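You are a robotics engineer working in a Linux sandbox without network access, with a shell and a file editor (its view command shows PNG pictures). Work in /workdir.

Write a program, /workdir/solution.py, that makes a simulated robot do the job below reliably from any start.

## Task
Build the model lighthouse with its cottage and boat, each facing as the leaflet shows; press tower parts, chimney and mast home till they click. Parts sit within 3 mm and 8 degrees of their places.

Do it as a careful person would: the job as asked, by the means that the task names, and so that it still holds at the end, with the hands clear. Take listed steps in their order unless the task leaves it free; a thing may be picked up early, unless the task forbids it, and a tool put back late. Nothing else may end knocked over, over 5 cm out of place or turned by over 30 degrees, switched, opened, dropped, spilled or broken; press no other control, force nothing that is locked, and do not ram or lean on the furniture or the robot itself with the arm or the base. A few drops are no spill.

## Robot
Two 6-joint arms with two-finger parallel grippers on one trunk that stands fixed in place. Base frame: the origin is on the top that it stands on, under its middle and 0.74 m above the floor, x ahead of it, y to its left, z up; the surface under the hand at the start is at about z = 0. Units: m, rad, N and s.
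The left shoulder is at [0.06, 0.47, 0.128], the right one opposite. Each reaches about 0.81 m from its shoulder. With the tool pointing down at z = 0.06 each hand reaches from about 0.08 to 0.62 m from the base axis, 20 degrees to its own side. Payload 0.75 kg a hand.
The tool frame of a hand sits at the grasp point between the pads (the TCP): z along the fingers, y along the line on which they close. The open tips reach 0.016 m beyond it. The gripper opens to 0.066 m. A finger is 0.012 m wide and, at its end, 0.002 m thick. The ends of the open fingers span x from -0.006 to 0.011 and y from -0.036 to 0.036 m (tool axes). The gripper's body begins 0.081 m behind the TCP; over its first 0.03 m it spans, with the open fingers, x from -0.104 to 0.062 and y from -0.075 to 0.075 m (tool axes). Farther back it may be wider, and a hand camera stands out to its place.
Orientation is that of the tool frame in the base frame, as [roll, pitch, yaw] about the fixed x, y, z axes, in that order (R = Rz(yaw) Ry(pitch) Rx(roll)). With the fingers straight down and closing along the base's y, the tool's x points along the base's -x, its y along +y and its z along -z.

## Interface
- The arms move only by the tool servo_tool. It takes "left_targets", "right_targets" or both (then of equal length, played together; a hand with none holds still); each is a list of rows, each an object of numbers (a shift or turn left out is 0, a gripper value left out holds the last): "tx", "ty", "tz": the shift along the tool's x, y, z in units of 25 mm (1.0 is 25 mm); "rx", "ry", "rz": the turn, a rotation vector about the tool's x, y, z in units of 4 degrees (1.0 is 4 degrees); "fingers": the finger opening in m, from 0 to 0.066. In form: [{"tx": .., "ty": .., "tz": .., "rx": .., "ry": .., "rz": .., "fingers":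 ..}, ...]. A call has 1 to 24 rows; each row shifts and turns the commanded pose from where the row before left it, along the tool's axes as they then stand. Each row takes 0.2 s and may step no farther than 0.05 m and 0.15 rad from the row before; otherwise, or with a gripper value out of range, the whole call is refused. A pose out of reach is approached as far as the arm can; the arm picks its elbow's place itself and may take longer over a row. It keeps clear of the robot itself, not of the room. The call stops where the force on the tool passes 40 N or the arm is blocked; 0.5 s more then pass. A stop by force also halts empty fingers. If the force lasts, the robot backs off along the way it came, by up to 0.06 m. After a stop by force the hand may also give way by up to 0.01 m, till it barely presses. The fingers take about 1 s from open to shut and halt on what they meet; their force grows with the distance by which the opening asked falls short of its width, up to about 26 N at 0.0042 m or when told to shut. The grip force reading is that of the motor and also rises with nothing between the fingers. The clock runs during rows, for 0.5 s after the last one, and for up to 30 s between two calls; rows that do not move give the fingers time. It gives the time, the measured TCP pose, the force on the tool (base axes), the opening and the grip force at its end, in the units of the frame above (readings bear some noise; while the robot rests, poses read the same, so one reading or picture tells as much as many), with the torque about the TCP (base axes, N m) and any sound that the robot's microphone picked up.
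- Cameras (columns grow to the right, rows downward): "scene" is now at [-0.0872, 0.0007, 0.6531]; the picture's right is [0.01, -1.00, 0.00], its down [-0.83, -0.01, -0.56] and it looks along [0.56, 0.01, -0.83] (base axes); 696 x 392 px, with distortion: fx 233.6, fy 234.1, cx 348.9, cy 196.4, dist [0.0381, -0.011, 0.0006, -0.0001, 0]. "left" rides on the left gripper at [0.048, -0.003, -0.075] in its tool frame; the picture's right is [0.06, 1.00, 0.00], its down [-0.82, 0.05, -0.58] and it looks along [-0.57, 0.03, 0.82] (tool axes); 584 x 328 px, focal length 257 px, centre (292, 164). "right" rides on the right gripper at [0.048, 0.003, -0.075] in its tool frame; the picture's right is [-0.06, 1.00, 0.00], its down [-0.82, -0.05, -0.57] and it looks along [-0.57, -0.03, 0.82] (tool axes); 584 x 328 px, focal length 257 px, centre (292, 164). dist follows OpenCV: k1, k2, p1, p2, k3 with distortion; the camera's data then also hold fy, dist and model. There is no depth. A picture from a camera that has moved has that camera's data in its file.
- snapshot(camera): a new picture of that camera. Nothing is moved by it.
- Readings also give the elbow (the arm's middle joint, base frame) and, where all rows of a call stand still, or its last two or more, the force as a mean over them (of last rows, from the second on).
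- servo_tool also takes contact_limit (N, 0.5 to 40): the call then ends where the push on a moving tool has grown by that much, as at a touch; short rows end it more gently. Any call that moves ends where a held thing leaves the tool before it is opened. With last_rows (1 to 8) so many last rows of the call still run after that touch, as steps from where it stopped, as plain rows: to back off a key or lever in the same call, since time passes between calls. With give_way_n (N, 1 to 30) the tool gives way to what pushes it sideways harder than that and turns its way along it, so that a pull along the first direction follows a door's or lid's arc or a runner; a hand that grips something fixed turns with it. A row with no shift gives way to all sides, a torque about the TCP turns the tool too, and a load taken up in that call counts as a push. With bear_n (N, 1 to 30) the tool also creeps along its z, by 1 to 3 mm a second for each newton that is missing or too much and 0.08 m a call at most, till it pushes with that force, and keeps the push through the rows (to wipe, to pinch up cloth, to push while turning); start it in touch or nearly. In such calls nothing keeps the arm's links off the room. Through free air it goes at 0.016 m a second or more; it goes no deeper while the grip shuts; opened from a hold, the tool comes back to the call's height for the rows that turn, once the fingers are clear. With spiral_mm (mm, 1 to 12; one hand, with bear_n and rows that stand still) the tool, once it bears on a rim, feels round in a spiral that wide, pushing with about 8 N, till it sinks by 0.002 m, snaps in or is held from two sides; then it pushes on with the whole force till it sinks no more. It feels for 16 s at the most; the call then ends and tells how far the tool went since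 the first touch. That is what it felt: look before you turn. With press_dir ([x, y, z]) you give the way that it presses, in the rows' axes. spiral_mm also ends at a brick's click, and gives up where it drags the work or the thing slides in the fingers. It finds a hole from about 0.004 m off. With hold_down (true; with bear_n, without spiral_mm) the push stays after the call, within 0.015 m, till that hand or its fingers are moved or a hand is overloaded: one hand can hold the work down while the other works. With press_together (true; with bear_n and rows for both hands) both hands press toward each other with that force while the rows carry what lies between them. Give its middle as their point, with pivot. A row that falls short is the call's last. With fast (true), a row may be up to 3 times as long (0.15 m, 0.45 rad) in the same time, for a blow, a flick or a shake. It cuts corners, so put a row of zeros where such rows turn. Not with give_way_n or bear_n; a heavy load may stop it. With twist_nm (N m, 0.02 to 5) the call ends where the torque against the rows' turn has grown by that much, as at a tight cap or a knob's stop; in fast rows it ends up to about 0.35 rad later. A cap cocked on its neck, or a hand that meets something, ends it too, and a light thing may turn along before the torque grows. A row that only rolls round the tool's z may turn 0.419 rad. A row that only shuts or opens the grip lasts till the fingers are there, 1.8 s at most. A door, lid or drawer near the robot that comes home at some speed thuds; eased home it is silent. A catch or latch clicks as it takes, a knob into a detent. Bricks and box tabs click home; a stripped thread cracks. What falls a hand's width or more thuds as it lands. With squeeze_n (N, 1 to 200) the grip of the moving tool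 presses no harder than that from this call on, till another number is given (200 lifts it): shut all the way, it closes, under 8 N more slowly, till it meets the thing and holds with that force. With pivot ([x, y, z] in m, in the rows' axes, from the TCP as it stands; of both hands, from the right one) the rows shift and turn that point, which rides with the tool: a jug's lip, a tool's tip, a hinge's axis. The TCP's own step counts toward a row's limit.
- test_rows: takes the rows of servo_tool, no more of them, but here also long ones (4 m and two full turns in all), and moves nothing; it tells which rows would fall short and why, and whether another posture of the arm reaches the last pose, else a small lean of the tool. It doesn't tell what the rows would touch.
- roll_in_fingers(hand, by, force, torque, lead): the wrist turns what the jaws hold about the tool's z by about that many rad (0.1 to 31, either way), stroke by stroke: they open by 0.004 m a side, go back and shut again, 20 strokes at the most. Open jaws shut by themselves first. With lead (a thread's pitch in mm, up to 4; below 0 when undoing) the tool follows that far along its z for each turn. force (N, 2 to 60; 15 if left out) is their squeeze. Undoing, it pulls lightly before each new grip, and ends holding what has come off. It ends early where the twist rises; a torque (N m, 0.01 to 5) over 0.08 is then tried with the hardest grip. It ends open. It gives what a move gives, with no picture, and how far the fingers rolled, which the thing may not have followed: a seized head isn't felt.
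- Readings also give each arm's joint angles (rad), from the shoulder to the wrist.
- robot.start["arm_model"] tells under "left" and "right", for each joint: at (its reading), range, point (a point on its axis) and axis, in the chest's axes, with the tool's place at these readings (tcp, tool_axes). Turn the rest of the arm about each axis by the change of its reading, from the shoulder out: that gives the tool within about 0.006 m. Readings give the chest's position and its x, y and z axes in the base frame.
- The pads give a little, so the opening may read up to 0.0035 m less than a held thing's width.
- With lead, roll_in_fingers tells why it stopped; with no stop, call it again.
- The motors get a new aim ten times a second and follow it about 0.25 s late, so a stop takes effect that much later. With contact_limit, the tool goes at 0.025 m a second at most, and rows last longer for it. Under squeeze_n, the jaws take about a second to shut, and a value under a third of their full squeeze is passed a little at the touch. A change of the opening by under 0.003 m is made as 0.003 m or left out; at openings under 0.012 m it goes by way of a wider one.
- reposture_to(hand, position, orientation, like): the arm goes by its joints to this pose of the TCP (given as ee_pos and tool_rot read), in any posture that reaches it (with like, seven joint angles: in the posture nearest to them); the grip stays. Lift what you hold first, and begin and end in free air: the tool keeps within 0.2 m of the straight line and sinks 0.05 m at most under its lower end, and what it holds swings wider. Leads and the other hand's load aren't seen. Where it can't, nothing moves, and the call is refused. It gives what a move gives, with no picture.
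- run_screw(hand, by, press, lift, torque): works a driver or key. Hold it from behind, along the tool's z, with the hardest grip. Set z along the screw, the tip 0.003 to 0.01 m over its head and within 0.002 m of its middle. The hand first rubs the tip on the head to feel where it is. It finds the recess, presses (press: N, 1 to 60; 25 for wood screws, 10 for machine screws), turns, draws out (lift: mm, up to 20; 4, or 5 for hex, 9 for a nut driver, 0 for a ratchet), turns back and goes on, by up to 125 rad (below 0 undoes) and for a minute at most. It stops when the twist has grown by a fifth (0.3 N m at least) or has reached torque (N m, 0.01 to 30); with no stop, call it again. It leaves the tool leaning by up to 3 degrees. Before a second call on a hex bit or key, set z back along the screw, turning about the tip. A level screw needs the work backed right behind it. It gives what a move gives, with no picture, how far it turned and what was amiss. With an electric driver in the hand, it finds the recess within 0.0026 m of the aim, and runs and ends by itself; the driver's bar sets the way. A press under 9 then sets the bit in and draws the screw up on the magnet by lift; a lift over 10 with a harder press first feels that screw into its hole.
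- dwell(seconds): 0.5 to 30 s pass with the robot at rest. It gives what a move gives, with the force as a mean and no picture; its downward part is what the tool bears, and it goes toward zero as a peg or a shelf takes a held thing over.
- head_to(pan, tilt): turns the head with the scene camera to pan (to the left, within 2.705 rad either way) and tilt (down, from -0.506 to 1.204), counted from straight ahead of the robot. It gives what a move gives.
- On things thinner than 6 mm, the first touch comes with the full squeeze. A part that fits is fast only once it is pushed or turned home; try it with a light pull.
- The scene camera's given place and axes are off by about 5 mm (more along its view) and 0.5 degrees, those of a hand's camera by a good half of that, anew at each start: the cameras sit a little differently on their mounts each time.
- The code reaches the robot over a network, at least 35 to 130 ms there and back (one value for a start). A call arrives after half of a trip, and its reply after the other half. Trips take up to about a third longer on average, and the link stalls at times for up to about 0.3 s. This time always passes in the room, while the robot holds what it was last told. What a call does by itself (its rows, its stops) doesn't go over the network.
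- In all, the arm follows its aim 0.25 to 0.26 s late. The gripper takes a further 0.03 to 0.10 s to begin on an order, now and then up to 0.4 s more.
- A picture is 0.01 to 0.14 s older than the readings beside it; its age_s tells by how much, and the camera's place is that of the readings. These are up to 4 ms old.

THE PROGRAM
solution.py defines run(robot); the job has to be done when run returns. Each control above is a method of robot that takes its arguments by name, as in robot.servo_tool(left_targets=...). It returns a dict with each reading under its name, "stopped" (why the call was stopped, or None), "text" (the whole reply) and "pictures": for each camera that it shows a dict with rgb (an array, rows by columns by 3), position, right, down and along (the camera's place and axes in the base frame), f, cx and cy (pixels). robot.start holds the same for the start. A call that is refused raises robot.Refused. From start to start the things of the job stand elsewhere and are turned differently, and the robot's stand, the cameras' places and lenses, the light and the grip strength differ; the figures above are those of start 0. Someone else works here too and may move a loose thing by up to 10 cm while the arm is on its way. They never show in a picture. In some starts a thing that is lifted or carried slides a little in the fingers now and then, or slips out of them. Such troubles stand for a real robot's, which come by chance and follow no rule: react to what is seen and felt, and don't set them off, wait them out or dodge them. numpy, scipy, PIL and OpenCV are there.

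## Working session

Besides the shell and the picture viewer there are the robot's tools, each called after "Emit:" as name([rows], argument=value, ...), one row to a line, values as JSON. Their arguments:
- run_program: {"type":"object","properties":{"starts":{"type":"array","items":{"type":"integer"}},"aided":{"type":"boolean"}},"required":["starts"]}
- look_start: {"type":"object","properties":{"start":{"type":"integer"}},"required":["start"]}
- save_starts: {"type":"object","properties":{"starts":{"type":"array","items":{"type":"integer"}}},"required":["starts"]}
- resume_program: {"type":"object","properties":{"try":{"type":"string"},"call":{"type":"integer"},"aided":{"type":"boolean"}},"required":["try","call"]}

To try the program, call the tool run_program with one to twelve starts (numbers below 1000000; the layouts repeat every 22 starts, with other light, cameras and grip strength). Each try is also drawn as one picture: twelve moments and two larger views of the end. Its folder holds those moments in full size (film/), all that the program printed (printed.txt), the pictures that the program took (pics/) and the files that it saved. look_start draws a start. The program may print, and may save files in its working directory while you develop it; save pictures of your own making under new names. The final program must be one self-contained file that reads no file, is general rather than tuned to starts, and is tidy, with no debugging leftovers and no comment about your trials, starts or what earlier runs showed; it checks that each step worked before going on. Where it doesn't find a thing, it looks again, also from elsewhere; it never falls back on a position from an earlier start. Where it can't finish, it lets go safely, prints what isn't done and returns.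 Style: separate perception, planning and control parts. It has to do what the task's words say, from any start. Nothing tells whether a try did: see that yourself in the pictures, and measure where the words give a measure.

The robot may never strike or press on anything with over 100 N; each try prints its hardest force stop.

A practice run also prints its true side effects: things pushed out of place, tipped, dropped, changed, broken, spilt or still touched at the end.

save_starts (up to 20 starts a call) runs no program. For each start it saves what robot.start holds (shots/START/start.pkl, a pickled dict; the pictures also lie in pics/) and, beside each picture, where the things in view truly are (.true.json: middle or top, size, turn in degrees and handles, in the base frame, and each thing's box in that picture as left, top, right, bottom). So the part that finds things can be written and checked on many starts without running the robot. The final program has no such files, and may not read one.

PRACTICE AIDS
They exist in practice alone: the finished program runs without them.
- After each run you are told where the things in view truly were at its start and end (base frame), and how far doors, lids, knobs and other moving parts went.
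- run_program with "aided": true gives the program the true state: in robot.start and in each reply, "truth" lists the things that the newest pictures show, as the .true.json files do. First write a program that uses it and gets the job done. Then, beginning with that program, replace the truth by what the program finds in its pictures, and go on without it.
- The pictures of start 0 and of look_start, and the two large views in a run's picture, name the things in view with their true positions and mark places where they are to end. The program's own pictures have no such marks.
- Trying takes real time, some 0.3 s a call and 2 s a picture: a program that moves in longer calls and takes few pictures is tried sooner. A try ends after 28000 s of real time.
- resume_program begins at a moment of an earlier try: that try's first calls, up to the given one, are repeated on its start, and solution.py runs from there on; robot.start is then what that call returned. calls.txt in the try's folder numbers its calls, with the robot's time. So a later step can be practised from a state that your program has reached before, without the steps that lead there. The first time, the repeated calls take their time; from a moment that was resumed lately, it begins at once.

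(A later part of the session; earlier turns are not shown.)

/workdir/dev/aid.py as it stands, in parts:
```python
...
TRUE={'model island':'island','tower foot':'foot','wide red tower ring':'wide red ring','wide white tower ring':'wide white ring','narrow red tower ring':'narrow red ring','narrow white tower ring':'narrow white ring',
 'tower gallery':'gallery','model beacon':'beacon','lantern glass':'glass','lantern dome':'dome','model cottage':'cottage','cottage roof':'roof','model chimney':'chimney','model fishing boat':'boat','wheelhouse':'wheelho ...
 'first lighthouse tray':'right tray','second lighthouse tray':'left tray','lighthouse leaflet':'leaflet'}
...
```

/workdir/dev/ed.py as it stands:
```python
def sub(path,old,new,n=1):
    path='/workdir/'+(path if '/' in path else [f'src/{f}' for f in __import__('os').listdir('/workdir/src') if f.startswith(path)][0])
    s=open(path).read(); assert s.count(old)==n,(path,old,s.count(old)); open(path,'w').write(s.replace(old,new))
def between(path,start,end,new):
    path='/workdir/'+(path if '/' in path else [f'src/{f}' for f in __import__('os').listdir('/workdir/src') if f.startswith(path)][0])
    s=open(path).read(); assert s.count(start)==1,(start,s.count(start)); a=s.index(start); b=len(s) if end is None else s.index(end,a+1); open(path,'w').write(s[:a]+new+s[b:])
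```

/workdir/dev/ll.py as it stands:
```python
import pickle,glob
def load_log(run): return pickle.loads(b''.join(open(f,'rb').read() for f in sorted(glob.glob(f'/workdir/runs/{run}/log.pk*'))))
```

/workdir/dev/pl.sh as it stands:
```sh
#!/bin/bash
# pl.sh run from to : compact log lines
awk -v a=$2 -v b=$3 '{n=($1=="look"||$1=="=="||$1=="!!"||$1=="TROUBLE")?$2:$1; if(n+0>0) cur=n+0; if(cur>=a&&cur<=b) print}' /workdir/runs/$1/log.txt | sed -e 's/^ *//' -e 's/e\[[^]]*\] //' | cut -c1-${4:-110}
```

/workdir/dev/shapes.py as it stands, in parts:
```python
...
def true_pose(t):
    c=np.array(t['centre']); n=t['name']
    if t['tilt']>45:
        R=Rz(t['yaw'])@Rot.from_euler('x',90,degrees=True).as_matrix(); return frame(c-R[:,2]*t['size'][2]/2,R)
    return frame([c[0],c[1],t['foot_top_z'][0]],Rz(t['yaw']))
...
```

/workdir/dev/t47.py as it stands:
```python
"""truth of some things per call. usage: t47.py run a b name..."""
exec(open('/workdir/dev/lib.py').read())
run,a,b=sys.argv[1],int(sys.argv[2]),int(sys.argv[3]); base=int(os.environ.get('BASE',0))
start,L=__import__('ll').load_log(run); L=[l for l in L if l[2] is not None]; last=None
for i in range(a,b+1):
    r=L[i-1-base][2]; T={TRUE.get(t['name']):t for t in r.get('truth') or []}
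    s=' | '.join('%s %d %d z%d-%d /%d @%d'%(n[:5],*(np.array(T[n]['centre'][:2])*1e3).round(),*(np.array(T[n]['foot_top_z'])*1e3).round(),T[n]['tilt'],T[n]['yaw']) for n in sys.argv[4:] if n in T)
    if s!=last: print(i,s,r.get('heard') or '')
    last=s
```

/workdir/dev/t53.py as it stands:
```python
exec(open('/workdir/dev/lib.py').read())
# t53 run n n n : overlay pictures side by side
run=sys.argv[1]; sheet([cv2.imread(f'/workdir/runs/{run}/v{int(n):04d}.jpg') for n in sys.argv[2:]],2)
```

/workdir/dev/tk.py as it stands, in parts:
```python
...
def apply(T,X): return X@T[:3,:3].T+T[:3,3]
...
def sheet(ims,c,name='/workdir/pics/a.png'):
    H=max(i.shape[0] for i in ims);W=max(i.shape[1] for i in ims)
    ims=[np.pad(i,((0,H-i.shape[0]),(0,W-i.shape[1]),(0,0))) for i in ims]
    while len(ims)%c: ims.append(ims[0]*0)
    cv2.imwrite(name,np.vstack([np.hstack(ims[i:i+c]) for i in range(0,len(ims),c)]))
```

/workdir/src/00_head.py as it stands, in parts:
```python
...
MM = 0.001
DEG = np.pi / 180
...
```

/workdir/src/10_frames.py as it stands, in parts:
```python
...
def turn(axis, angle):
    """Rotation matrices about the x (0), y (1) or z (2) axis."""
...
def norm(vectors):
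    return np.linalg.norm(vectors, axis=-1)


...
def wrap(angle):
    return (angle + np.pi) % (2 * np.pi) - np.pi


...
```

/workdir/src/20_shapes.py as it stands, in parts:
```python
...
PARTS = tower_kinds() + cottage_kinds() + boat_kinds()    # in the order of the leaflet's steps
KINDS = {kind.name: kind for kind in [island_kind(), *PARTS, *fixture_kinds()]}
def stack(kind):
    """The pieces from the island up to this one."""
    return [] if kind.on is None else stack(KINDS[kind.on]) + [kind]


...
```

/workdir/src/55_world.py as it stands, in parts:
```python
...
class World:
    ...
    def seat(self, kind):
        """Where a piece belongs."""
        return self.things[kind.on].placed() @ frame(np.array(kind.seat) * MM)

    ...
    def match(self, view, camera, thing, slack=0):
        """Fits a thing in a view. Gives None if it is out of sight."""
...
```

```bash
cd /workdir && python3 dev/sm.py 037_start20 | cut -c1-200 | tail -n +57 | head -22; python3 dev/t47.py 037_start20 1500 1993 boat wheelhouse mast | awk 'NR%1==0' | tail -32; python3 dev/t53.py 037_start15 91 1166 1614 1617
```

```text
  1443 inspect chimney   False [0.0 0.0 -0.0 | -0.0 0.0 -0.0] [0.0 0.0 -0.0 | -0.0 0.0 -0.0]
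  1443 boat L21 > DOWN 20  
  1497 examine boat   0.66 m4876 True err[-2.0 1.3 -1.2] yaw 0 tilt 0/0
  1501 boat R40 > 39 x2 p9 
  1577 inspect boat   True [1.8 -1.3 0.4 | -1.3 -0.4 -0.5] [1.8 -1.3 0.4 | -1.3 -0.4 -0.5]
  1586 wheelhouse L20 > DOWN 20  
  1636 examine wheelhouse   0.70 True err[-1.9 1.0 -1.4] yaw 91 tilt 0/0
  1640 wheelhouse R35 > 35 x1 p9 
  1701 inspect wheelhouse   True [0.2 -0.0 0.4 | 1.2 -0.9 1.1] [0.2 -0.0 0.4 | 1.2 -0.9 1.1]
  1710 mast L25 > DOWN 25  
  1758 examine mast   0.64 True err[-0.8 -1.4 -1.1] tilt 0/0
  1762 mast R55 > 55 x1 p3  snap
  1812 inspect mast   False [0.0 -0.0 -0.0 | -0.0 -0.0 -0.0] [0.0 -0.0 -0.0 | -0.0 -0.0 -0.0]
  1812 review   NOSIT[-0.2 0.7 2.9 | 4.3 -11.9 0.0]
  1823 inspect wheelhouse   True [0.5 0.2 2.4 | 1.8 -12.6 -1.5] NOSIT[0.5 0.2 2.4 | 1.8 -12.6 -1.5] [T1831 no arm can bring the wheelhouse to its place]
  1831 inspect wheelhouse   True [0.2 0.1 2.4 | 1.3 -12.2 -1.5] NOSIT[0.2 0.1 2.4 | 1.3 -12.2 -1.5] [T1841 no arm can bring the wheelhouse to its place]
  1841 inspect wheelhouse   True [0.2 0.1 2.3 | 1.8 -12.1 -1.2] NOSIT[0.2 0.1 2.3 | 1.8 -12.1 -1.2] [T1851 no arm can bring the wheelhouse to its place]
  1851 inspect wheelhouse   True [0.2 0.2 2.5 | 1.7 -12.5 -1.1] NOSIT[0.2 0.2 2.5 | 1.7 -12.5 -1.1] [T1861 no arm can bring the wheelhouse to its place]
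  1861 inspect wheelhouse   True [0.3 0.1 2.5 | 1.6 -12.5 -1.1] NOSIT[0.3 0.1 2.5 | 1.6 -12.5 -1.1] [T1871 no arm can bring the wheelhouse to its place]
  1871 inspect wheelhouse   True [0.3 0.2 2.5 | 1.7 -12.6 -1.2] NOSIT[0.3 0.2 2.5 | 1.7 -12.6 -1.2] [T1881 no arm can bring the wheelhouse to its place]
  1881 inspect wheelhouse   True [0.3 0.1 2.6 | 1.4 -12.4 -1.3] NOSIT[0.3 0.1 2.6 | 1.4 -12.4 -1.3] [T1891 no arm can bring the wheelhouse to its place]
  1891 inspect wheelhouse   True [0.1 0.1 2.5 | 1.6 -12.1 -1.0] NOSIT[0.1 0.1 2.5 | 1.6 -12.1 -1.0] [T1901 no arm can bring the wheelhouse to its place]
1741 boat 597 -30 z16-43 /0 @13 | wheel 578 -34 z34-54 /0 @103 | mast 359 0 z18-82 /1 @30 
1742 boat 597 -30 z16-43 /0 @13 | wheel 578 -34 z34-54 /0 @103 | mast 360 -3 z15-79 /2 @29 
1743 boat 597 -30 z16-43 /0 @13 | wheel 578 -34 z34-54 /0 @103 | mast 360 -3 z10-74 /2 @29 
1744 boat 597 -30 z16-43 /0 @13 | wheel 578 -34 z34-54 /0 @103 | mast 361 -5 z6-71 /2 @29 
1745 boat 597 -30 z16-43 /0 @13 | wheel 578 -34 z34-54 /0 @103 | mast 361 -5 z6-70 /2 @29 
1746 boat 597 -30 z16-43 /0 @13 | wheel 578 -34 z34-54 /0 @103 | mast 360 -4 z4-68 /2 @29 
1747 boat 597 -30 z16-43 /0 @13 | wheel 578 -34 z34-54 /0 @103 | mast 360 -4 z1-65 /2 @29 
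1749 boat 597 -30 z16-43 /0 @13 | wheel 578 -34 z34-54 /0 @103 | mast 360 -5 z0-65 /2 @29 
1750 boat 597 -30 z16-43 /0 @13 | wheel 578 -34 z34-54 /0 @103 | mast 360 -4 z0-65 /2 @30 
1752 boat 597 -30 z16-43 /0 @13 | wheel 578 -34 z34-54 /0 @103 | mast 360 -4 z0-65 /2 @29 
1753 boat 597 -30 z16-43 /0 @13 | wheel 578 -34 z34-54 /0 @103 | mast 360 -5 z0-64 /0 @29 
1786 boat 597 -30 z16-43 /0 @13 | wheel 578 -34 z34-54 /0 @103 | mast 359 -6 z0-64 /1 @29 
1787 boat 597 -30 z16-43 /0 @13 | wheel 578 -34 z34-54 /0 @103 | mast 361 -6 z7-71 /0 @29 
1788 boat 597 -30 z16-43 /0 @13 | wheel 578 -34 z34-54 /0 @103 | mast 361 -6 z14-78 /0 @29 
1789 boat 597 -30 z16-43 /0 @13 | wheel 578 -34 z34-54 /0 @103 | mast 361 -7 z19-83 /0 @29 
1790 boat 597 -30 z16-43 /0 @13 | wheel 578 -34 z34-54 /0 @103 | mast 362 -27 z61-125 /0 @30 
1792 boat 597 -30 z16-43 /0 @13 | wheel 578 -34 z34-54 /0 @103 | mast 605 -61 z78-142 /1 @11 
1793 boat 597 -30 z16-43 /0 @13 | wheel 578 -34 z34-54 /0 @103 | mast 605 -60 z78-142 /1 @11 
1795 boat 597 -30 z16-43 /0 @13 | wheel 578 -34 z34-54 /0 @103 | mast 607 -51 z73-138 /1 @11 
1796 boat 597 -30 z16-43 /0 @13 | wheel 578 -34 z34-54 /0 @103 | mast 608 -43 z67-131 /1 @11 
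1797 boat 597 -30 z16-43 /0 @13 | wheel 578 -34 z34-54 /0 @103 | mast 608 -35 z62-127 /1 @12 
1798 boat 597 -30 z16-43 /0 @13 | wheel 578 -34 z34-54 /0 @103 | mast 609 -26 z56-120 /1 @12 
1800 boat 597 -30 z16-43 /0 @13 | wheel 578 -34 z34-54 /0 @103 | mast 610 -27 z55-119 /1 @11 
1801 boat 597 -30 z16-43 /0 @13 | wheel 578 -34 z34-54 /0 @103 | mast 609 -27 z49-114 /1 @12 
1802 boat 597 -30 z16-43 /0 @13 | wheel 578 -34 z34-54 /0 @103 | mast 609 -27 z48-113 /1 @12 
1804 boat 597 -30 z16-43 /0 @13 | wheel 578 -35 z34-54 /0 @103 | mast 610 -27 z39-103 /1 @11 
1805 boat 597 -30 z16-43 /0 @12 | wheel 578 -35 z34-54 /0 @103 | mast 610 -27 z34-98 /1 @11 snap
1806 boat 597 -30 z16-43 /0 @13 | wheel 578 -35 z34-54 /0 @103 | mast 610 -27 z34-98 /1 @11 
1807 boat 597 -30 z16-43 /0 @11 | wheel 577 -33 z34-56 /7 @101 | mast 610 -27 z34-98 /0 @10 
1808 boat 597 -30 z16-43 /0 @11 | wheel 577 -33 z34-57 /9 @101 | mast 610 -28 z34-98 /0 @10 
1809 boat 597 -30 z16-43 /0 @11 | wheel 576 -34 z34-57 /11 @101 | mast 610 -28 z34-98 /0 @10 
1810 boat 597 -30 z16-43 /0 @11 | wheel 576 -34 z34-58 /14 @101 | mast 610 -28 z34-98 /0 @10 
```

View /workdir/pics/a.png

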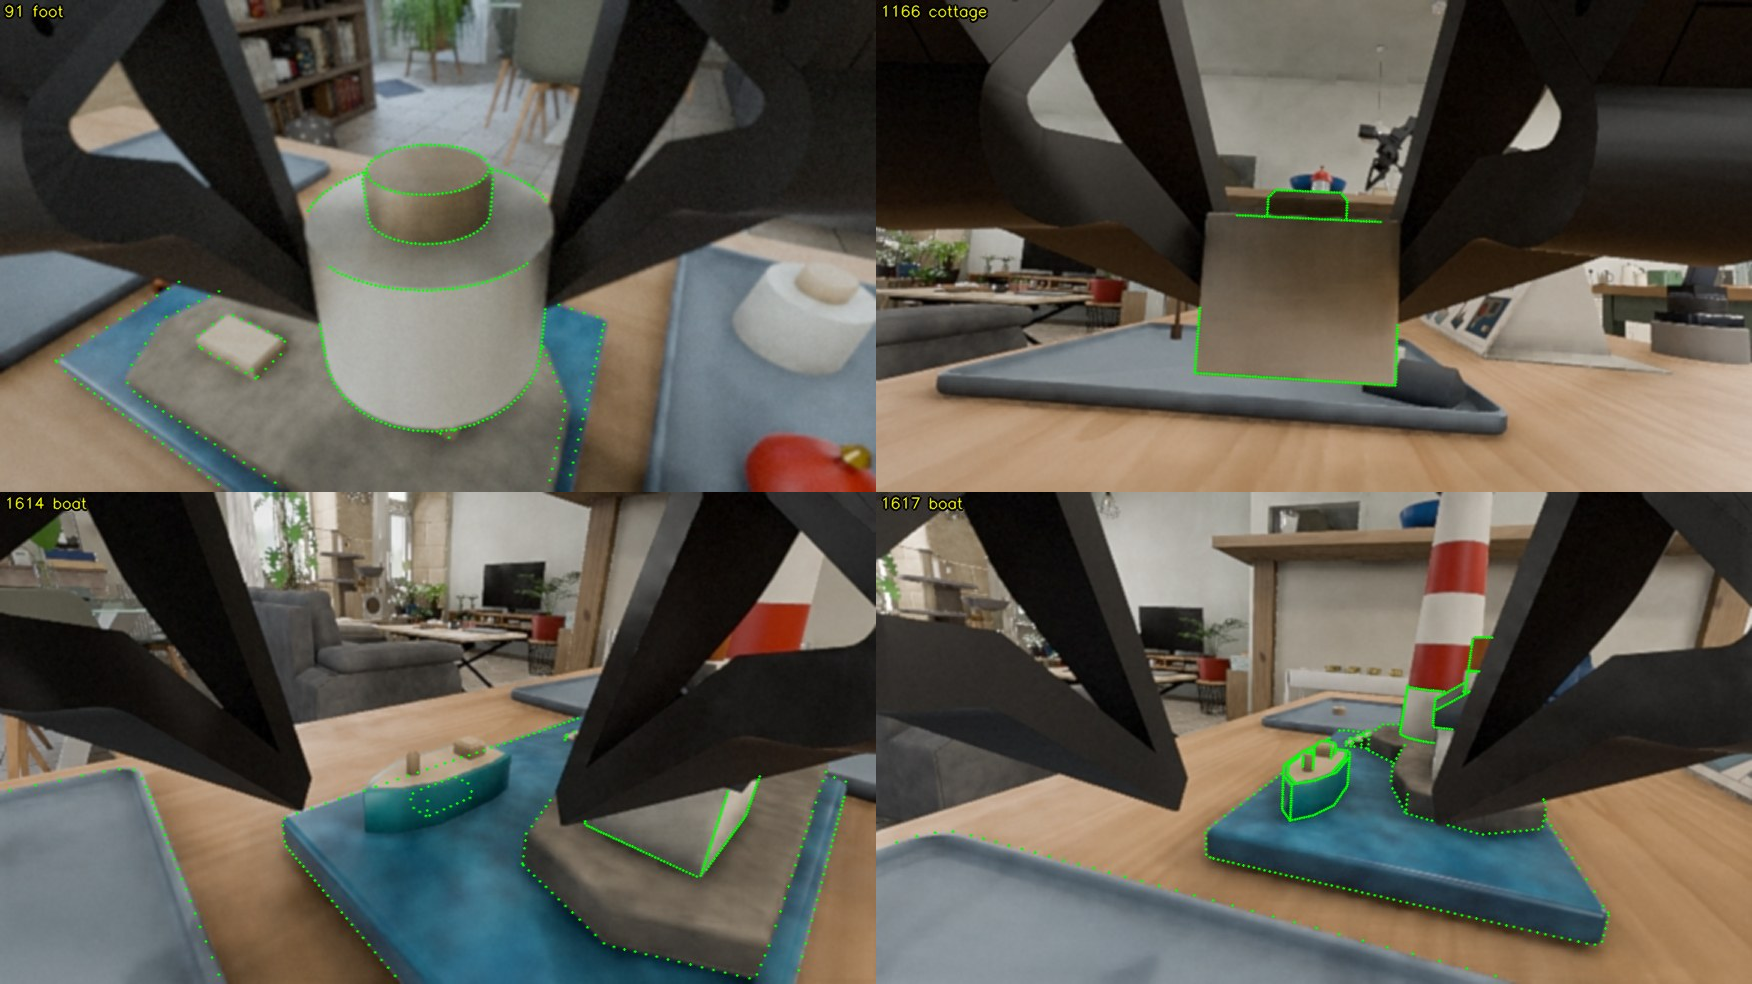

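```bash
cd /workdir && cat > dev/t62.py <<'EOF'
"""true seats from the ends of runs"""
exec(open('/workdir/dev/lib.py').read())
from ll import load_log
import collections
D=collections.defaultdict(list)
for d in sorted(glob.glob('/workdir/runs/'+sys.argv[1]+'*')):
    st,L=load_log(d.split('/')[-1]); T={}
    for n,k,r in L:
        for t in (r or {}).get('truth') or []:
            if t['name'] in TRUE: T[TRUE[t['name']]]=t
    for k in PARTS:
        if k.name=='beacon': continue
        b=T[k.on]; R=turn(2,T['island']['yaw']*DEG)
        e=(R.T@(np.array(T[k.name]['centre'])-b['centre'])-(np.array(k.seat)*MM+k.mesh.middle-KINDS[k.on].mesh.middle))/MM
        if norm(e)<4: D[k.name].append(e)
for k,v in D.items(): print(k,len(v),np.mean(v,0).round(2),np.std(v,0).round(2))
EOF
PYTHONPATH=dev python3 dev/t62.py 037; sed -n 1,130p src/40_vision.py | grep -n "def tones" -A42; grep -n "def likelihood" -A8 src/40_vision.py; grep -n "def interior" -A36 src/40_vision.py; grep -n "GOOD_FIT, \|POOR_FIT =" src/40_vision.py
```

```text
62:    def tones(self):
63-        """The picture in the palette's terms, balanced so that the table and the trays have their usual colours."""
64-        if "tones" not in self.maps:
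65-            logs = np.log(self.image + 8)
66-            tones = np.stack([logs[..., 0] - logs[..., 1], logs[..., 2] - logs[..., 1], logs.mean(-1)], -1)
67-            pixels = np.mgrid[:self.size[0]:4, :self.size[1]:4].reshape(2, -1).T
68-            pixels = pixels[in_workspace(self.ground(pixels)) & self.lookup(self.usable, pixels)]
69-            offsets = np.vstack([self.lookup(tones, pixels) - PALETTE[name][:3] for name in ("table", "tray")])
70-            cast = np.zeros(3)
71-            for width in (2, 1.5, 1, 1):
72-                weights = np.exp(-0.5 * (((offsets - cast) / (0.05, 0.05, 0.3) / width) ** 2).sum(1))
73-                cast = weights @ offsets / (weights.sum() + 5)
74-            self.maps["tones"] = (tones - cast).astype("f4")
75-        return self.maps["tones"]
76-
77-    def likeness(self):
78-        """For each material and pixel, how much more the pixel looks like it than like the bare ground (0 to 1)."""
79-        if "likeness" not in self.maps:
80-            odds = np.array([likelihood(self.tones(), material) for material in range(len(MATERIALS))], "f4")
81-            ground = odds[:3].sum(0) - odds * (np.arange(len(odds)) < 3)[:, None, None]
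82-            self.maps["likeness"] = (odds / (odds + ground + 1e-6)).astype("f2")
83-        return self.maps["likeness"]
84-
85-    def cover(self, clouds, margin=0):
86-        """The pixels inside the convex hulls of clouds of points."""
87-        covered = np.zeros(self.usable.shape, "u1")
88-        for cloud in clouds:
89-            seen = apply(inverse(self.pose), cloud)
90-            if seen[:, 2].max() > 0.02:
91-                pixels = self.project(np.c_[seen[:, :2], np.maximum(seen[:, 2], 0.005)])
92-                cv2.fillConvexPoly(covered, cv2.convexHull(np.rint(pixels).astype("i4")), 1)
93-        return cv2.dilate(covered, np.ones((2 * margin + 1,) * 2, "u1")) > 0
94-
95-    def cast(self, bodies, pixels):
96-        """Depth, index of the body and material that each pixel shows."""
97-        rays, to_camera = self.rays(pixels), inverse(self.pose)
98-        depth, which, paint = np.full(len(rays), 9.0), np.full(len(rays), -1), np.zeros(len(rays), int)
99-        for index, (mesh, pose) in enumerate(bodies):
100-            corners, chosen = apply(to_camera @ pose, mesh.corners), np.arange(len(rays))
101-            if corners[:, 2].min() > 0.005:
102-                box = self.project(corners)
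103-                chosen = np.flatnonzero(((pixels >= box.min(0)) & (pixels <= box.max(0))).all(1))
104-            if not len(chosen) or corners[:, 2].max() < 0.005:
195:def likelihood(tones, material):
196-    """How likely tones are for a material (an index, or one for each tone); the tails are heavy."""
197-    entry = np.array(list(PALETTE.values()), "f4")[material]
198-    distance = (((tones - entry[..., :3]) / entry[..., 3:]) ** 2).sum(-1)
199-    return (1 + distance / 8) ** -5.5 / entry[..., 3:].prod(-1)
200-
201-
202-def in_workspace(points):
203-    return (np.abs(points[..., :2] - WORKSPACE[0]) < WORKSPACE[1]).all(-1)
242:def interior(view, bodies, count=300):
243-    """A grid of the usable pixels that show the first body, with their materials and the area that each stands for."""
244-    box = view.pixels(apply(bodies[0][1], bodies[0][0].hull))
245-    low, high = np.clip(box.min(0), 0, view.size), np.clip(box.max(0), 0, view.size)
246-    step = max(np.sqrt(np.prod(high - low) / count), 1)
247-    pixels = np.mgrid[low[0]:high[0]:step, low[1]:high[1]:step].reshape(2, -1).T
248-    pixels = pixels[view.lookup(view.usable, pixels)]
249-    _, which, paint = view.cast(bodies, pixels)
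250-    return pixels[which == 0], paint[which == 0], step ** 2
251-
252-
253-def colour_match(view, bodies):
254-    pixels, paint, _ = interior(view, bodies)
255-    index = np.clip(np.rint(pixels), 0, view.size - 1).astype(int)
256-    return view.likeness()[paint, index[:, 1], index[:, 0]].astype(float).sum() / (len(paint) + 1)
257-
258-
259-def refine(view, bodies, expected, prior, reaches=(5, 3.5, 2.5, 2)):
260-    """Fits the first body to the edges near it; prior is the covariance of its pose about the expected one."""
261-    (mesh, pose), others = bodies[0], list(bodies[1:])
262-    stiffness = np.linalg.inv(prior)
263-    outline = None
264-    for stage, reach in enumerate(reaches):
265-        if stage % 2 == 0:
266-            outline = view.outline([(mesh, pose)] + others)
267-            if outline is None:
268-                return None
269-        pixels = view.pixels(apply(pose, outline.points))
270-        offsets, clear = view.find_edges(pixels, outline, reach)
271-        goals = (pixels * outline.normals).sum(1) + offsets
272-        for _ in range(3):
273-            misses = goals - (view.pixels(apply(pose, outline.points)) * outline.normals).sum(1)
274-            matrix = view.sensitivity(pose, outline)
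275-            weights = clear / (1 + (misses / (0.3 * reach)) ** 2) * min(outline.gap / 3, 1.5)
276-            information = matrix.T @ (matrix * weights[:, None])
277-            pose = nudge(pose, np.linalg.solve(information + stiffness,
278-                                               matrix.T @ (weights * misses) + stiffness @ difference(expected, pose)))
6:GOOD_FIT, POOR_FIT = 0.4, 0.25    # so much of a body's edges is found where it should beTraceback (most recent call last):
  File "/workdir/dev/t62.py", line 2, in <module>
    exec(open('/workdir/dev/lib.py').read())
    ~~~~^^^^^^^^^^^^^^^^^^^^^^^^^^^^^^^^^^^^
  File "<string>", line 3, in <module>
  File "/workdir/src/00_head.py", line 15, in <module>
    import cv2
ModuleNotFoundError: No module named 'cv2'
```

```bash
cd /workdir && python3 dev/t62.py 037; sed -n 278,322p src/40_vision.py
```

```text
foot 12 [0.14 0.04 0.  ] [0.41 0.72 0.  ]
wide red ring 12 [-0.09  0.04  0.  ] [0.28 0.28 0.  ]
wide white ring 12 [ 0.08 -0.09  0.  ] [0.28 0.28 0.  ]
narrow red ring 12 [0. 0. 0.] [0. 0. 0.]
narrow white ring 12 [0.   0.   0.25] [0.   0.   0.43]
gallery 12 [ 0.  0. -0.] [0. 0. 0.]
glass 12 [0.   0.   0.67] [0.   0.   0.47]
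dome 12 [ 0.    0.   -0.52] [0.   0.   0.28]
cottage 12 [-0.02 -0.21 -0.5 ] [0.49 0.47 0.  ]
roof 12 [-0.07  0.13  1.  ] [0.51 0.67 0.  ]
chimney 12 [ 0.09 -0.03  0.4 ] [0.19 0.39 0.  ]
boat 11 [ 2.12 -0.05  0.5 ] [0.74 0.44 0.  ]
wheelhouse 10 [-0.07  0.17  0.2 ] [0.91 0.47 0.6 ]
mast 10 [-0.27 -0.    0.  ] [0.34 0.64 0.  ]
                                               matrix.T @ (weights * misses) + stiffness @ difference(expected, pose)))
    quality = np.mean(clear * np.exp(-0.5 * (misses / 0.9) ** 2)) / (SHOWING_THROUGH if mesh.clear else 1)
    return Fit(pose, information, float(quality), outline)


def slide(view, pose, outline, prior, span):
    """Slides the outline over the picture; gives the best score and the pose that goes with it."""
    pick = np.linspace(0, len(outline.points) - 1, min(len(outline.points), 70)).astype(int)
    points, normals = outline.points[pick], outline.normals[pick]
    pixels = view.pixels(apply(pose, points))
    matrices = [view.sensitivity(pose, outline, axis)[pick] for axis in np.eye(2)]
    mean = np.array([matrix.mean(0) for matrix in matrices])
    blur = mean @ prior @ mean.T + np.eye(2)
    marks = np.arange(-span, span + 1, 2 if span > 12 else 1)
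    shifts = np.stack(np.meshgrid(marks, marks), -1).reshape(-1, 2)
    distance = (shifts @ np.linalg.inv(blur) * shifts).sum(1)
    shifts, distance = shifts[distance < 16], distance[distance < 16]
    index = np.clip(np.rint(pixels).astype(int) + shifts[:, None], 0, view.size - 1)
    direction = np.rint(np.arctan2(normals[:, 1], normals[:, 0]) * 8 / np.pi).astype(int) % 8
    scores = view.slopes()[index[..., 1], index[..., 0], direction].mean(1) - 0.004 * distance
    best, matrix = scores.argmax(), np.vstack(matrices)
    step = np.linalg.solve(matrix.T @ matrix + np.linalg.inv(prior), matrix.T @ np.repeat(shifts[best], len(points)))
    return scores[best], nudge(pose, step)


def register(view, bodies, prior, outline):
    """Fits the first body, searching as widely as the prior asks."""
    mesh, expected = bodies[0]
    matrix = view.sensitivity(expected, outline)
    doubt = np.sqrt(np.percentile((matrix @ prior * matrix).sum(1), 90))
    if doubt < 1.8:
        return refine(view, bodies, expected, prior)
    moves = np.array([view.sensitivity(expected, outline, axis) for axis in np.eye(2)])
    root = np.linalg.cholesky(prior)
    _, sizes, modes = np.linalg.svd((moves - moves.mean(1, keepdims=True)).reshape(-1, 6) @ root, full_matrices=False)
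    counts = np.minimum(np.rint(sizes[:2] / np.sqrt(len(matrix)) / 1.5), 4).astype(int)
    trials = []
    for a in np.linspace(-2, 2, 2 * counts[0] + 1) * (counts[0] > 0):
        for b in np.linspace(-2, 2, 2 * counts[1] + 1) * (counts[1] > 0):
            if a * a + b * b < 6:
                pose = nudge(expected, root @ (a * modes[0] + b * modes[1]))
                trials.append(slide(view, pose, outline, prior, int(min(3.5 * doubt + 2, 70))))
    trials.sort(key=lambda trial: -trial[0])
    fits = [refine(view, [(mesh, pose)] + list(bodies[1:]), expected, prior) for _, pose in trials[:3] + [(0, expected)]]
    return max(filter(None, fits), key=lambda fit: fit.quality - 0.01 * surprise(difference(fit.pose, expected), prior), default=None)
```

```bash
cd /workdir && for s in 4 17 13 18 9; do python3 dev/sm.py 037_start$s -q | cut -c1-210; done
```

```text
# 037_start4
  61 foot R25 > 25 x12 p0  [T251 the foot doesn't go onto its peg]
  289 foot R40   [T314 the fingers don't get down to the foot]
  405 inspect foot   False [0.0 0.0 0.0 | 0.0 0.0 0.0] [0.0 0.0 0.0 | 0.0 0.0 0.0]
  453 inspect wrr   False [0.0 -0.0 -0.0 | 0.0 0.0 0.0] [0.0 -0.0 -0.0 | 0.0 0.0 0.0]
  508 inspect wwr   False [-0.0 -0.0 -0.0 | 0.0 -0.0 -0.0] [-0.0 -0.0 -0.0 | 0.0 -0.0 -0.0]
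  991 inspect glass   False [-0.0 0.0 -0.0 | 0.0 0.0 -0.0] [-0.0 0.0 -0.0 | 0.0 0.0 -0.0]
  1079 inspect dome   False [-0.0 0.0 -0.0 | -0.0 0.0 -0.0] [-0.0 0.0 -0.0 | -0.0 0.0 -0.0]
  1577 inspect chimney   False [-0.0 -0.0 -0.0 | 0.0 0.0 0.0] [-0.0 -0.0 -0.0 | 0.0 0.0 0.0]
  1641 boat L35 > 35 x12 p0  [T1822 the boat doesn't go onto its peg]
  1861 boat L30 > 30 x3 p9  boat@1893:.39 boat@1898:.35 boat@1902:.39
  1927 inspect boat   True [-0.6 -2.8 -0.0 | -0.1 0.3 0.1] NOSIT[-0.6 -2.8 -0.0 | -0.1 0.3 0.1]
  1994 inspect boat   True [-0.9 -2.9 0.3 | 0.8 1.0 0.3] NOSIT[-0.9 -2.9 0.3 | 0.8 1.0 0.3]
  2001 boat R21 > 21 x4 p9 
  2094 inspect boat   True [-1.0 -2.7 0.1 | 1.1 0.2 0.0] NOSIT[-1.0 -2.7 0.1 | 1.1 0.2 0.0]
  2101 boat R21 > 21 x5 p9 
  2189 inspect boat   True [-1.1 -2.7 0.1 | 0.9 0.5 0.1] NOSIT[-1.1 -2.7 0.1 | 0.9 0.5 0.1]
  2196 boat R21   EXC SystemError: dev cap EXC SystemError: dev cap
# 037_start17
  52 foot R25 > 25 x12 p0  [T238 the foot doesn't go onto its peg]
  271 foot R30 > 29 x10 p30 
  597 inspect foot   False [0.0 -0.0 0.0 | -0.0 -0.0 -0.0] [0.0 -0.0 0.0 | -0.0 -0.0 -0.0]
  651 inspect wrr   False [0.0 -0.0 0.0 | 0.0 -0.0 -0.0] [0.0 -0.0 0.0 | 0.0 -0.0 -0.0]
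  703 inspect wwr   False [0.0 0.0 0.0 | -0.0 0.0 -0.0] [0.0 0.0 0.0 | -0.0 0.0 -0.0]
  1145 inspect glass   False [0.0 0.0 0.0 | -0.0 -0.0 0.0] [0.0 0.0 0.0 | -0.0 -0.0 0.0]
  1235 inspect dome   False [0.0 0.0 0.0 | -0.0 0.0 -0.0] [0.0 0.0 0.0 | -0.0 0.0 -0.0]
  1299 cottage L50   [T1321 the fingers don't get down to the cottage]
  1702 inspect chimney   False [0.0 0.0 -0.0 | 0.0 0.0 -0.0] [0.0 0.0 -0.0 | 0.0 0.0 -0.0]
  1763 inspect boat   True [-0.9 -3.3 -0.0 | -0.2 0.6 -0.6] NOSIT[-0.9 -3.3 -0.0 | -0.2 0.6 -0.6]
  1979 inspect mast   False [0.0 0.0 0.0 | 0.0 0.0 -0.0] [0.0 0.0 0.0 | 0.0 0.0 -0.0]
  1979 review   NOSIT[-0.9 -2.9 -2.4 | -3.0 1.4 0.6]
  1998 review   NOSIT[-0.8 -2.8 -2.2 | -2.6 1.4 0.8]
  2016 review   NOSIT[-0.8 -2.9 -2.0 | -2.4 1.4 0.8]
# 037_start13
  92 inspect foot   False [-0.0 -0.0 -0.0 | 0.0 0.0 0.0] [-0.0 -0.0 -0.0 | 0.0 0.0 0.0]
  253 inspect wwr   False [0.0 0.0 -0.0 | -0.0 -0.0 -0.0] [0.0 0.0 -0.0 | -0.0 -0.0 -0.0]
  680 inspect glass   False [0.0 -0.0 -0.0 | -0.0 0.0 -0.0] [0.0 -0.0 -0.0 | -0.0 0.0 -0.0]
  769 inspect dome   False [0.0 -0.0 -0.0 | -0.0 0.0 -0.0] [0.0 -0.0 -0.0 | -0.0 0.0 -0.0]
  946 roof R45   [T949 there is no free path for the right arm]
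  953 roof R55   [T956 there is no free path for the right arm]
  960 roof R45   [T963 there is no free path for the right arm]
  1021 roof R35 > 36 x3 p9 
  1163 chimney L47 pinch   [T1184 the fingers don't get down to the chimney]
  1198 chimney L50 pinch   [T1219 the fingers don't get down to the chimney]
  1233 chimney L56 pinch   [T1255 the fingers don't get down to the chimney]
  1327 chimney L-45 > 46 x3 p9  snap
  1403 inspect chimney   False [-0.0 -0.0 -0.0 | 0.0 -0.0 0.0] [-0.0 -0.0 -0.0 | 0.0 -0.0 0.0]
  1463 boat R25 > 25 x11 p9 
  1879 inspect mast   False [-0.0 0.0 -0.0 | 0.0 -0.0 0.0] [-0.0 0.0 -0.0 | 0.0 -0.0 0.0]
# 037_start18
  49 foot R40   glass@62:.01 [T78 stopped in row 9 (right hand): the held thing left the tool; the comma]
  166 inspect foot   False [-0.0 0.0 -0.0 | -0.0 0.0 0.0] [-0.0 0.0 -0.0 | -0.0 0.0 0.0]
  222 inspect wrr   False [-0.0 0.0 0.0 | -0.0 -0.0 -0.0] [-0.0 0.0 0.0 | -0.0 -0.0 -0.0]
  275 inspect wwr   False [-0.0 -0.0 0.0 | -0.0 0.0 0.0] [-0.0 -0.0 0.0 | -0.0 0.0 0.0]
  504 inspect gallery   galle@513:.35 True [0.2 0.9 10.8 | -12.0 9.7 0.1] [T513 no arm can bring the gallery to its place]
  513 inspect gallery   True [0.4 1.2 6.7 | -17.6 15.1 0.4] [T521 no arm can bring the gallery to its place]
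  521 inspect gallery   True [0.7 1.4 7.2 | -17.5 14.1 0.5] [T529 no arm can bring the gallery to its place]
  529 inspect gallery   True [0.6 1.7 7.2 | -16.8 13.5 0.6] [T537 no arm can bring the gallery to its place]
  545 gallery L59   galle@549:.26 galle@552:.25! galle@556:.24! nwr@561:.14! galle@561:.19 galle@573:.24 [T573 the gallery doesn't show where the fingers should have it]
  1107 inspect glass   False [-0.0 0.0 0.0 | 0.0 -0.0 -0.0] [-0.0 0.0 0.0 | 0.0 -0.0 -0.0]
  1107 dome R55 > 56 x3 p0 
  1217 inspect dome   False [-0.0 0.0 0.0 | -0.0 -0.0 -0.0] [-0.0 0.0 0.0 | -0.0 -0.0 -0.0]
  1477 inspect chimney   False [0.0 -0.0 -0.0 | -0.0 -0.0 -0.0] [0.0 -0.0 -0.0 | -0.0 -0.0 -0.0]
  1672 inspect mast   False [0.0 -0.0 0.0 | 0.0 0.0 0.0] [0.0 -0.0 0.0 | 0.0 0.0 0.0]
# 037_start9
  218 inspect wrr   False [0.0 -0.0 0.0 | 0.0 -0.0 -0.0] [0.0 -0.0 0.0 | 0.0 -0.0 -0.0]
  271 inspect wwr   False [0.0 0.0 0.0 | 0.0 -0.0 0.0] [0.0 0.0 0.0 | 0.0 -0.0 0.0]
  684 inspect glass   False [-0.0 -0.0 0.0 | 0.0 -0.0 0.0] [-0.0 -0.0 0.0 | 0.0 -0.0 0.0]
  773 inspect dome   False [-0.0 -0.0 0.0 | -0.0 -0.0 0.0] [-0.0 -0.0 0.0 | -0.0 -0.0 0.0]
  1042 inspect chimney   False [-0.0 -0.0 0.0 | -0.0 -0.0 -0.0] [-0.0 -0.0 0.0 | -0.0 -0.0 -0.0]
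  1106 boat R40   boat@1114:.00 boat@1117:.00 boat@1121:.00! [T1121 the boat isn't where it was]
  1193 boat R35   boat@1204:.35 boat@1208:.33 boat@1225:.15! [T1225 the boat doesn't show where the fingers should have it]
  1378 wheelhouse R35   [T1401 stopped in row 2 (right hand): the force on the tool passed its limit ]
  1529 mast R30 > 31 x4 p27  boat@1566:.20 [T1634 stopped in row 2 (right hand): the force on the tool passed its limit ]
```

```bash
cd /workdir && cat > dev/t63.py <<'EOF'
"""log lines merged with the truth of a thing relative to its seat. usage: t63.py run a b name"""
exec(open('/workdir/dev/lib.py').read())
import subprocess,re
run,a,b,name=sys.argv[1],int(sys.argv[2]),int(sys.argv[3]),sys.argv[4]; base=int(os.environ.get('BASE',0)); k=KINDS[name]
start,L=__import__('ll').load_log(run); L=[l for l in L if l[2] is not None]; T={}; tr={}
for i,l in enumerate(L[:b-base]):
    now={TRUE.get(t['name']):t for t in l[2].get('truth') or []}; T.update(now)
    if name in now and 'island' in T:
        P=true_pose(T['island']); seat=apply(P,sum(np.array(q.seat) for q in stack(k))*MM+k.mesh.middle); t=T[name]
        tr[i+1+base]='T[%.0f %.0f %.0f] /%d @%d'%(*((t['centre']-seat)/MM),t['tilt'],np.degrees(wrap((t['yaw']-T['island']['yaw'])*DEG)))
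for l in subprocess.run(['bash','/workdir/dev/pl.sh',run,str(a),str(b),'200'],capture_output=True,text=True).stdout.split('\n'):
    t=l.split()
    if not t: continue
    l=re.sub(r'lag [-0-9 ]*F','F',l) if not os.environ.get('LAG') else l
    print(re.sub(' +',' ',l)[:110],tr.get(int(t[0]),'') if t[0].isdigit() else '')
EOF
python3 dev/t63.py 037_start20 783 813 cottage; python3 dev/t63.py 037_start20 848 856 cottage
```

```text
look 783 l cotta 0.55 islan 0.61 wrr 0.94 foot 0.62 err[-1.4 -0.3 0.4] yaw 0 tilt 1/1 
784 creep F 1 1 3 op 51.2 rel[-0.5 18.8 48.0] tilt 0.6 T[0 19 48] /0 @0
785 creep F -13 8 -0 op 51.2 rel[-3.2 12.7 34.7] tilt 0.3 T[-2 13 36] /0 @0
786 creep F -13 8 1 op 51.2 rel[-3.2 7.2 28.6] tilt 0.4 T[-2 8 28] /1 @0
787 creep F -8 6 1 op 51.2 rel[0.5 -0.4 23.1] tilt 0.4 T[1 0 23] /1 @0
look 788 l cotta 0.56 foot 0.85 err[-1.1 -0.9 -0.1] yaw 1 tilt 1/0 
789 creep F -14 10 -1 op 51.2 rel[0.3 -0.3 17.1] tilt 0.2 T[2 0 18] /1 @0
790 creep F 1 -2 4 op 51.2 rel[1.6 -0.7 17.5] tilt 0.3 T[3 0 18] /1 @0
look 791 l cotta 0.69 foot 0.77 err[-2.1 -1.2 -2.5] yaw 0 tilt 1/16 
792 lower0 F -2 2 3 op 51.2 rel[1.2 3.7 11.0] tilt 15.8 T[4 -1 13] /0 @0
793 lower0 F -9 8 2 op 51.2 rel[0.6 1.4 6.1] tilt 15.5 T[3 -3 8] /0 @0
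794 lower0 F -8 7 5 op 51.2 rel[0.1 1.3 6.1] tilt 15.7 T[3 -3 8] /1 @0
795 lower3 F -6 4 6 op 51.2 rel[0.9 0.7 5.9] tilt 15.4 T[3 -3 8] /1 @0
796 lower6 F -10 8 8 op 51.2 rel[0.9 0.4 5.7] tilt 15.5 T[3 -4 8] /0 @0
797 lower9 F -3 4 12 op 51.2 rel[0.9 0.3 5.6] tilt 15.5 T[3 -4 8] /0 @0
798 lift F 4 -3 -4 op 51.2 rel[-1.0 0.8 5.6] tilt 15.9 T[2 -3 8] /1 @0
799 lift F 4 -3 -4 op 51.2 rel[-1.0 0.8 5.6] tilt 15.9 T[1 -3 8] /1 @0
800 lift F 18 -13 -3 op 51.2 rel[-1.6 0.1 5.7] tilt 15.8 T[1 -4 8] /1 @0
801 lift F 16 -11 -4 op 51.2 rel[-1.6 0.0 5.8] tilt 15.8 T[1 -4 8] /1 @0
802 lift F 19 -11 -4 op 51.2 rel[-1.1 -0.4 10.1] tilt 15.5 T[1 -5 12] /0 @0
803 lower0 F -8 5 2 op 51.2 rel[-1.5 0.5 5.9] tilt 15.9 T[1 -4 8] /1 @0
804 lower0 F -6 6 3 op 51.2 rel[-1.1 0.1 5.6] tilt 15.9 T[1 -4 8] /1 @0
805 lower3 F -10 9 7 op 51.2 rel[-0.7 -0.4 5.8] tilt 15.6 T[2 -5 8] /1 @0
806 lower6 F -10 7 9 op 51.2 rel[-0.4 -0.9 5.3] tilt 15.6 T[2 -5 8] /2 @0
807 lower9 F -6 5 10 op 51.2 rel[-0.3 -1.8 3.3] tilt 15.8 T[2 -7 6] /7 @0
808 press3 F 3 -1 10 op 51.0 rel[-0.6 -1.5 2.8] tilt 16.0 T[2 -7 6] /9 @0
809 press6 F 2 -2 10 op 51.2 rel[-0.4 -1.9 2.2] tilt 16.1 T[3 -8 5] /11 @0
810 press9 F 0 -1 12 op 51.2 rel[-0.4 -2.3 0.6] tilt 15.9 T[3 -9 4] /15 @0
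811 press9 F -6 4 10 op 51.2 rel[-0.9 -1.7 -0.4] tilt 16.2 T[2 -9 4] /18 @0
pressed [-0.89 -1.739 -0.365] 
812 cmd F 2 -2 -0 op 51.2 rel[-0.8 -1.4 -0.4] tilt 16.3 T[2 -9 4] /18 @0
813 grip F 4 -2 0 op 61.2  T[2 -8 4] /18 @0
look 848 l st 0.86 cotta 0.30 err[-2.3 6.5 -1.5] yaw 1 tilt 18/0 
849 creep F 2 -1 3 op 66.0  T[2 -8 4] /18 @0
850 grip F -2 0 3 op 51.2  T[2 -9 4] /18 @0
851 press3 F 1 -0 9 op 51.2 rel[-0.6 -1.5 3.0] tilt 0.3 T[2 -9 4] /18 @0
852 press6 F -4 3 9 op 51.2 rel[-0.5 -1.7 3.0] tilt 0.2 T[2 -9 4] /18 @0
853 press9 F 3 -1 13 op 51.2 rel[-0.5 -1.7 3.0] tilt 0.2 T[2 -9 4] /18 @0
pressed [-0.518 -1.679 2.967] 
854 cmd F 3 -2 -0 op 51.2 rel[-0.3 -1.7 2.8] tilt 0.3 T[2 -9 4] /18 @0
855 grip F 3 -3 -1 op 61.2  T[2 -9 4] /18 @0
856 creep F 5 -4 -4 op 61.2  T[2 -9 4] /18 @0
```

```bash
cd /workdir && PYTHONPATH=dev python3 -c "
from ed import *
sub('dev/sm.py','''        if not quiet or r['bad']''','''        if r['k']=='inspect' and re.match(r' (False|True) .-?0.0 -?0.0 -?0.0 . -?0.0 -?0.0 -?0.0. \[',r['x']): continue
        if not quiet or r['bad']''')
sub('dev/t53.py','sheet([cv2.imread(f\'/workdir/runs/{run}/v{int(n):04d}.jpg\') for n in sys.argv[2:]],2)','''F=sorted(glob.glob(f'/workdir/runs/{run}/v*.jpg'))
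def get(n):
    global run,F
    if ':' in n: run,n=n.split(':'); F=sorted(glob.glob(f'/workdir/runs/{run}/v*.jpg'))
    im=cv2.imread(min(F,key=lambda f:abs(int(f[-8:-4])-int(n)))); return im if os.environ.get('FULL') else im[90:,208:668]
sheet([get(n) for n in sys.argv[2:]],2 if os.environ.get('FULL') else 3)''')
"; python3 dev/t53.py 037_start20 788 791 825 829 037_start4:91 94; python3 dev/t63.py 037_start4 84 125 foot
```

```text
84 creep F 9 5 -6 op 55.8  T[-20 -299 -12] /0 @166
85 creep F 1 0 -8 op 55.8  T[-20 -298 -8] /1 @166
look 87 r foot 0.66 err[-2.8 -4.5 -0.1] yaw -4 tilt 1/0 
== 87 fit foot right exact w56 lean 25 at [0.472 0.021 0.054] q [ 0.84 0.86 0.87 0.17 1.01 -0.52] 
90 travel F -13 -14 -4 op 55.8  T[-5 -12 58] /0 @4
look 91 r foot 0.62 err[-0.5 -3.4 0.3] yaw -5 tilt 0/0 
92 creep F -13 -15 -1 op 55.8 rel[-5.3 -11.5 50.7] tilt 0.1 T[-4 -8 51] /0 @4
93 creep F -13 -15 -2 op 55.8 rel[-3.3 -6.2 41.5] tilt 0.3 T[-2 -3 41] /0 @4
94 creep F -10 -12 -2 op 55.8 rel[-1.2 -3.2 32.0] tilt 0.1 T[-0 0 32] /0 @4
95 creep F -14 -16 -0 op 55.8 rel[-0.6 -0.8 21.7] tilt 0.4 T[1 2 22] /0 @4
look 96 r foot 0.72 err[-1.2 -4.0 -0.4] yaw -5 tilt 0/1 
97 creep F 4 4 1 op 55.8 rel[1.6 2.1 23.9] tilt 0.6 T[3 5 24] /1 @4
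98 creep F 4 6 0 op 55.8 rel[1.9 2.1 23.5] tilt 0.6 T[3 5 24] /1 @4
99 creep F 10 12 2 op 55.8 rel[0.0 -0.0 13.3] tilt 0.2 T[1 3 13] /0 @4
look 100 r foot 0.74 err[-0.7 -3.4 0.4] yaw -5 tilt 0/0 
101 lower0 F -10 -11 3 op 55.8 rel[-1.1 -0.3 10.0] tilt 0.5 T[1 3 10] /0 @4
102 lower0 F -2 -3 5 op 55.8 rel[-0.7 0.7 9.3] tilt 0.2 T[1 5 9] /4 @4
103 lower0 F -11 -12 3 op 55.8 rel[-1.2 0.4 9.3] tilt 0.2 T[1 5 9] /4 @4
104 lower3 F 7 8 9 op 55.8 rel[-1.1 0.6 8.9] tilt 0.2 T[1 6 9] /6 @4
105 lower6 F -9 -10 4 op 55.8 rel[-0.6 0.1 7.1] tilt 0.2 T[3 8 7] /16 @6
106 lower3 F -12 -12 4 op 55.8 rel[-0.6 0.2 7.1] tilt 0.3 T[3 8 7] /16 @6
107 lower6 F -9 -10 7 op 55.8 rel[-0.6 0.1 7.0] tilt 0.2 T[3 8 7] /16 @6
108 lower9 F 8 7 16 op 55.8 rel[-0.6 0.1 7.0] tilt 0.2 T[3 8 7] /16 @6
109 lift F -2 -1 -6 op 55.8 rel[-1.2 -1.0 7.1] tilt 0.7 T[4 7 7] /16 @4
110 lift F 10 11 -2 op 55.8 rel[-1.2 -1.0 7.1] tilt 0.7 T[4 7 7] /16 @4
111 lift F 12 13 -2 op 55.8 rel[-1.2 -1.0 7.1] tilt 0.7 T[4 7 7] /16 @4
112 lift F 13 12 -2 op 55.8 rel[-1.2 -1.0 7.1] tilt 0.7 T[4 7 7] /16 @4
113 lift F 18 20 -1 op 55.8 rel[-1.2 -1.2 9.7] tilt 0.4 T[4 7 10] /15 @4
114 lower0 F -13 -14 -0 op 55.8 rel[-1.5 -1.0 7.2] tilt 0.5 T[4 7 7] /15 @4
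115 lower0 F -5 -7 4 op 55.8 rel[-1.4 -1.0 7.3] tilt 0.6 T[4 7 7] /15 @4
116 lower3 F 2 3 10 op 55.8 rel[-1.4 -0.5 7.0] tilt 0.4 T[4 7 7] /16 @4
117 lower6 F -12 -13 6 op 55.8 rel[-1.2 0.1 6.9] tilt 0.3 T[4 8 7] /16 @4
118 lower9 F -9 -11 8 op 55.8 rel[-1.3 0.0 6.9] tilt 0.4 T[4 8 7] /16 @6
119 lift F 4 5 -3 op 55.8 rel[-1.3 0.2 7.0] tilt 0.3 T[4 8 7] /16 @4
120 lift F -4 -4 -5 op 55.8 rel[-1.2 -1.0 7.0] tilt 0.7 T[4 7 7] /16 @4
121 lift F 12 15 -2 op 55.8 rel[-1.2 0.1 6.9] tilt 0.4 T[4 8 7] /16 @4
122 lift F 18 20 -2 op 55.8 rel[-1.2 -0.0 7.7] tilt 0.3 T[4 8 8] /16 @4
123 lift F 11 13 -3 op 55.8 rel[0.6 -0.5 13.6] tilt 0.2 T[5 7 14] /15 @4
124 lower0 F -10 -11 0 op 55.8 rel[-0.5 0.2 8.8] tilt 0.1 T[4 8 9] /15 @4
125 lower0 F -8 -6 3 op 55.8 rel[-1.3 0.8 7.0] tilt 0.2 T[4 9 7] /16 @4<string>:3: SyntaxWarning: invalid escape sequence '\['
```

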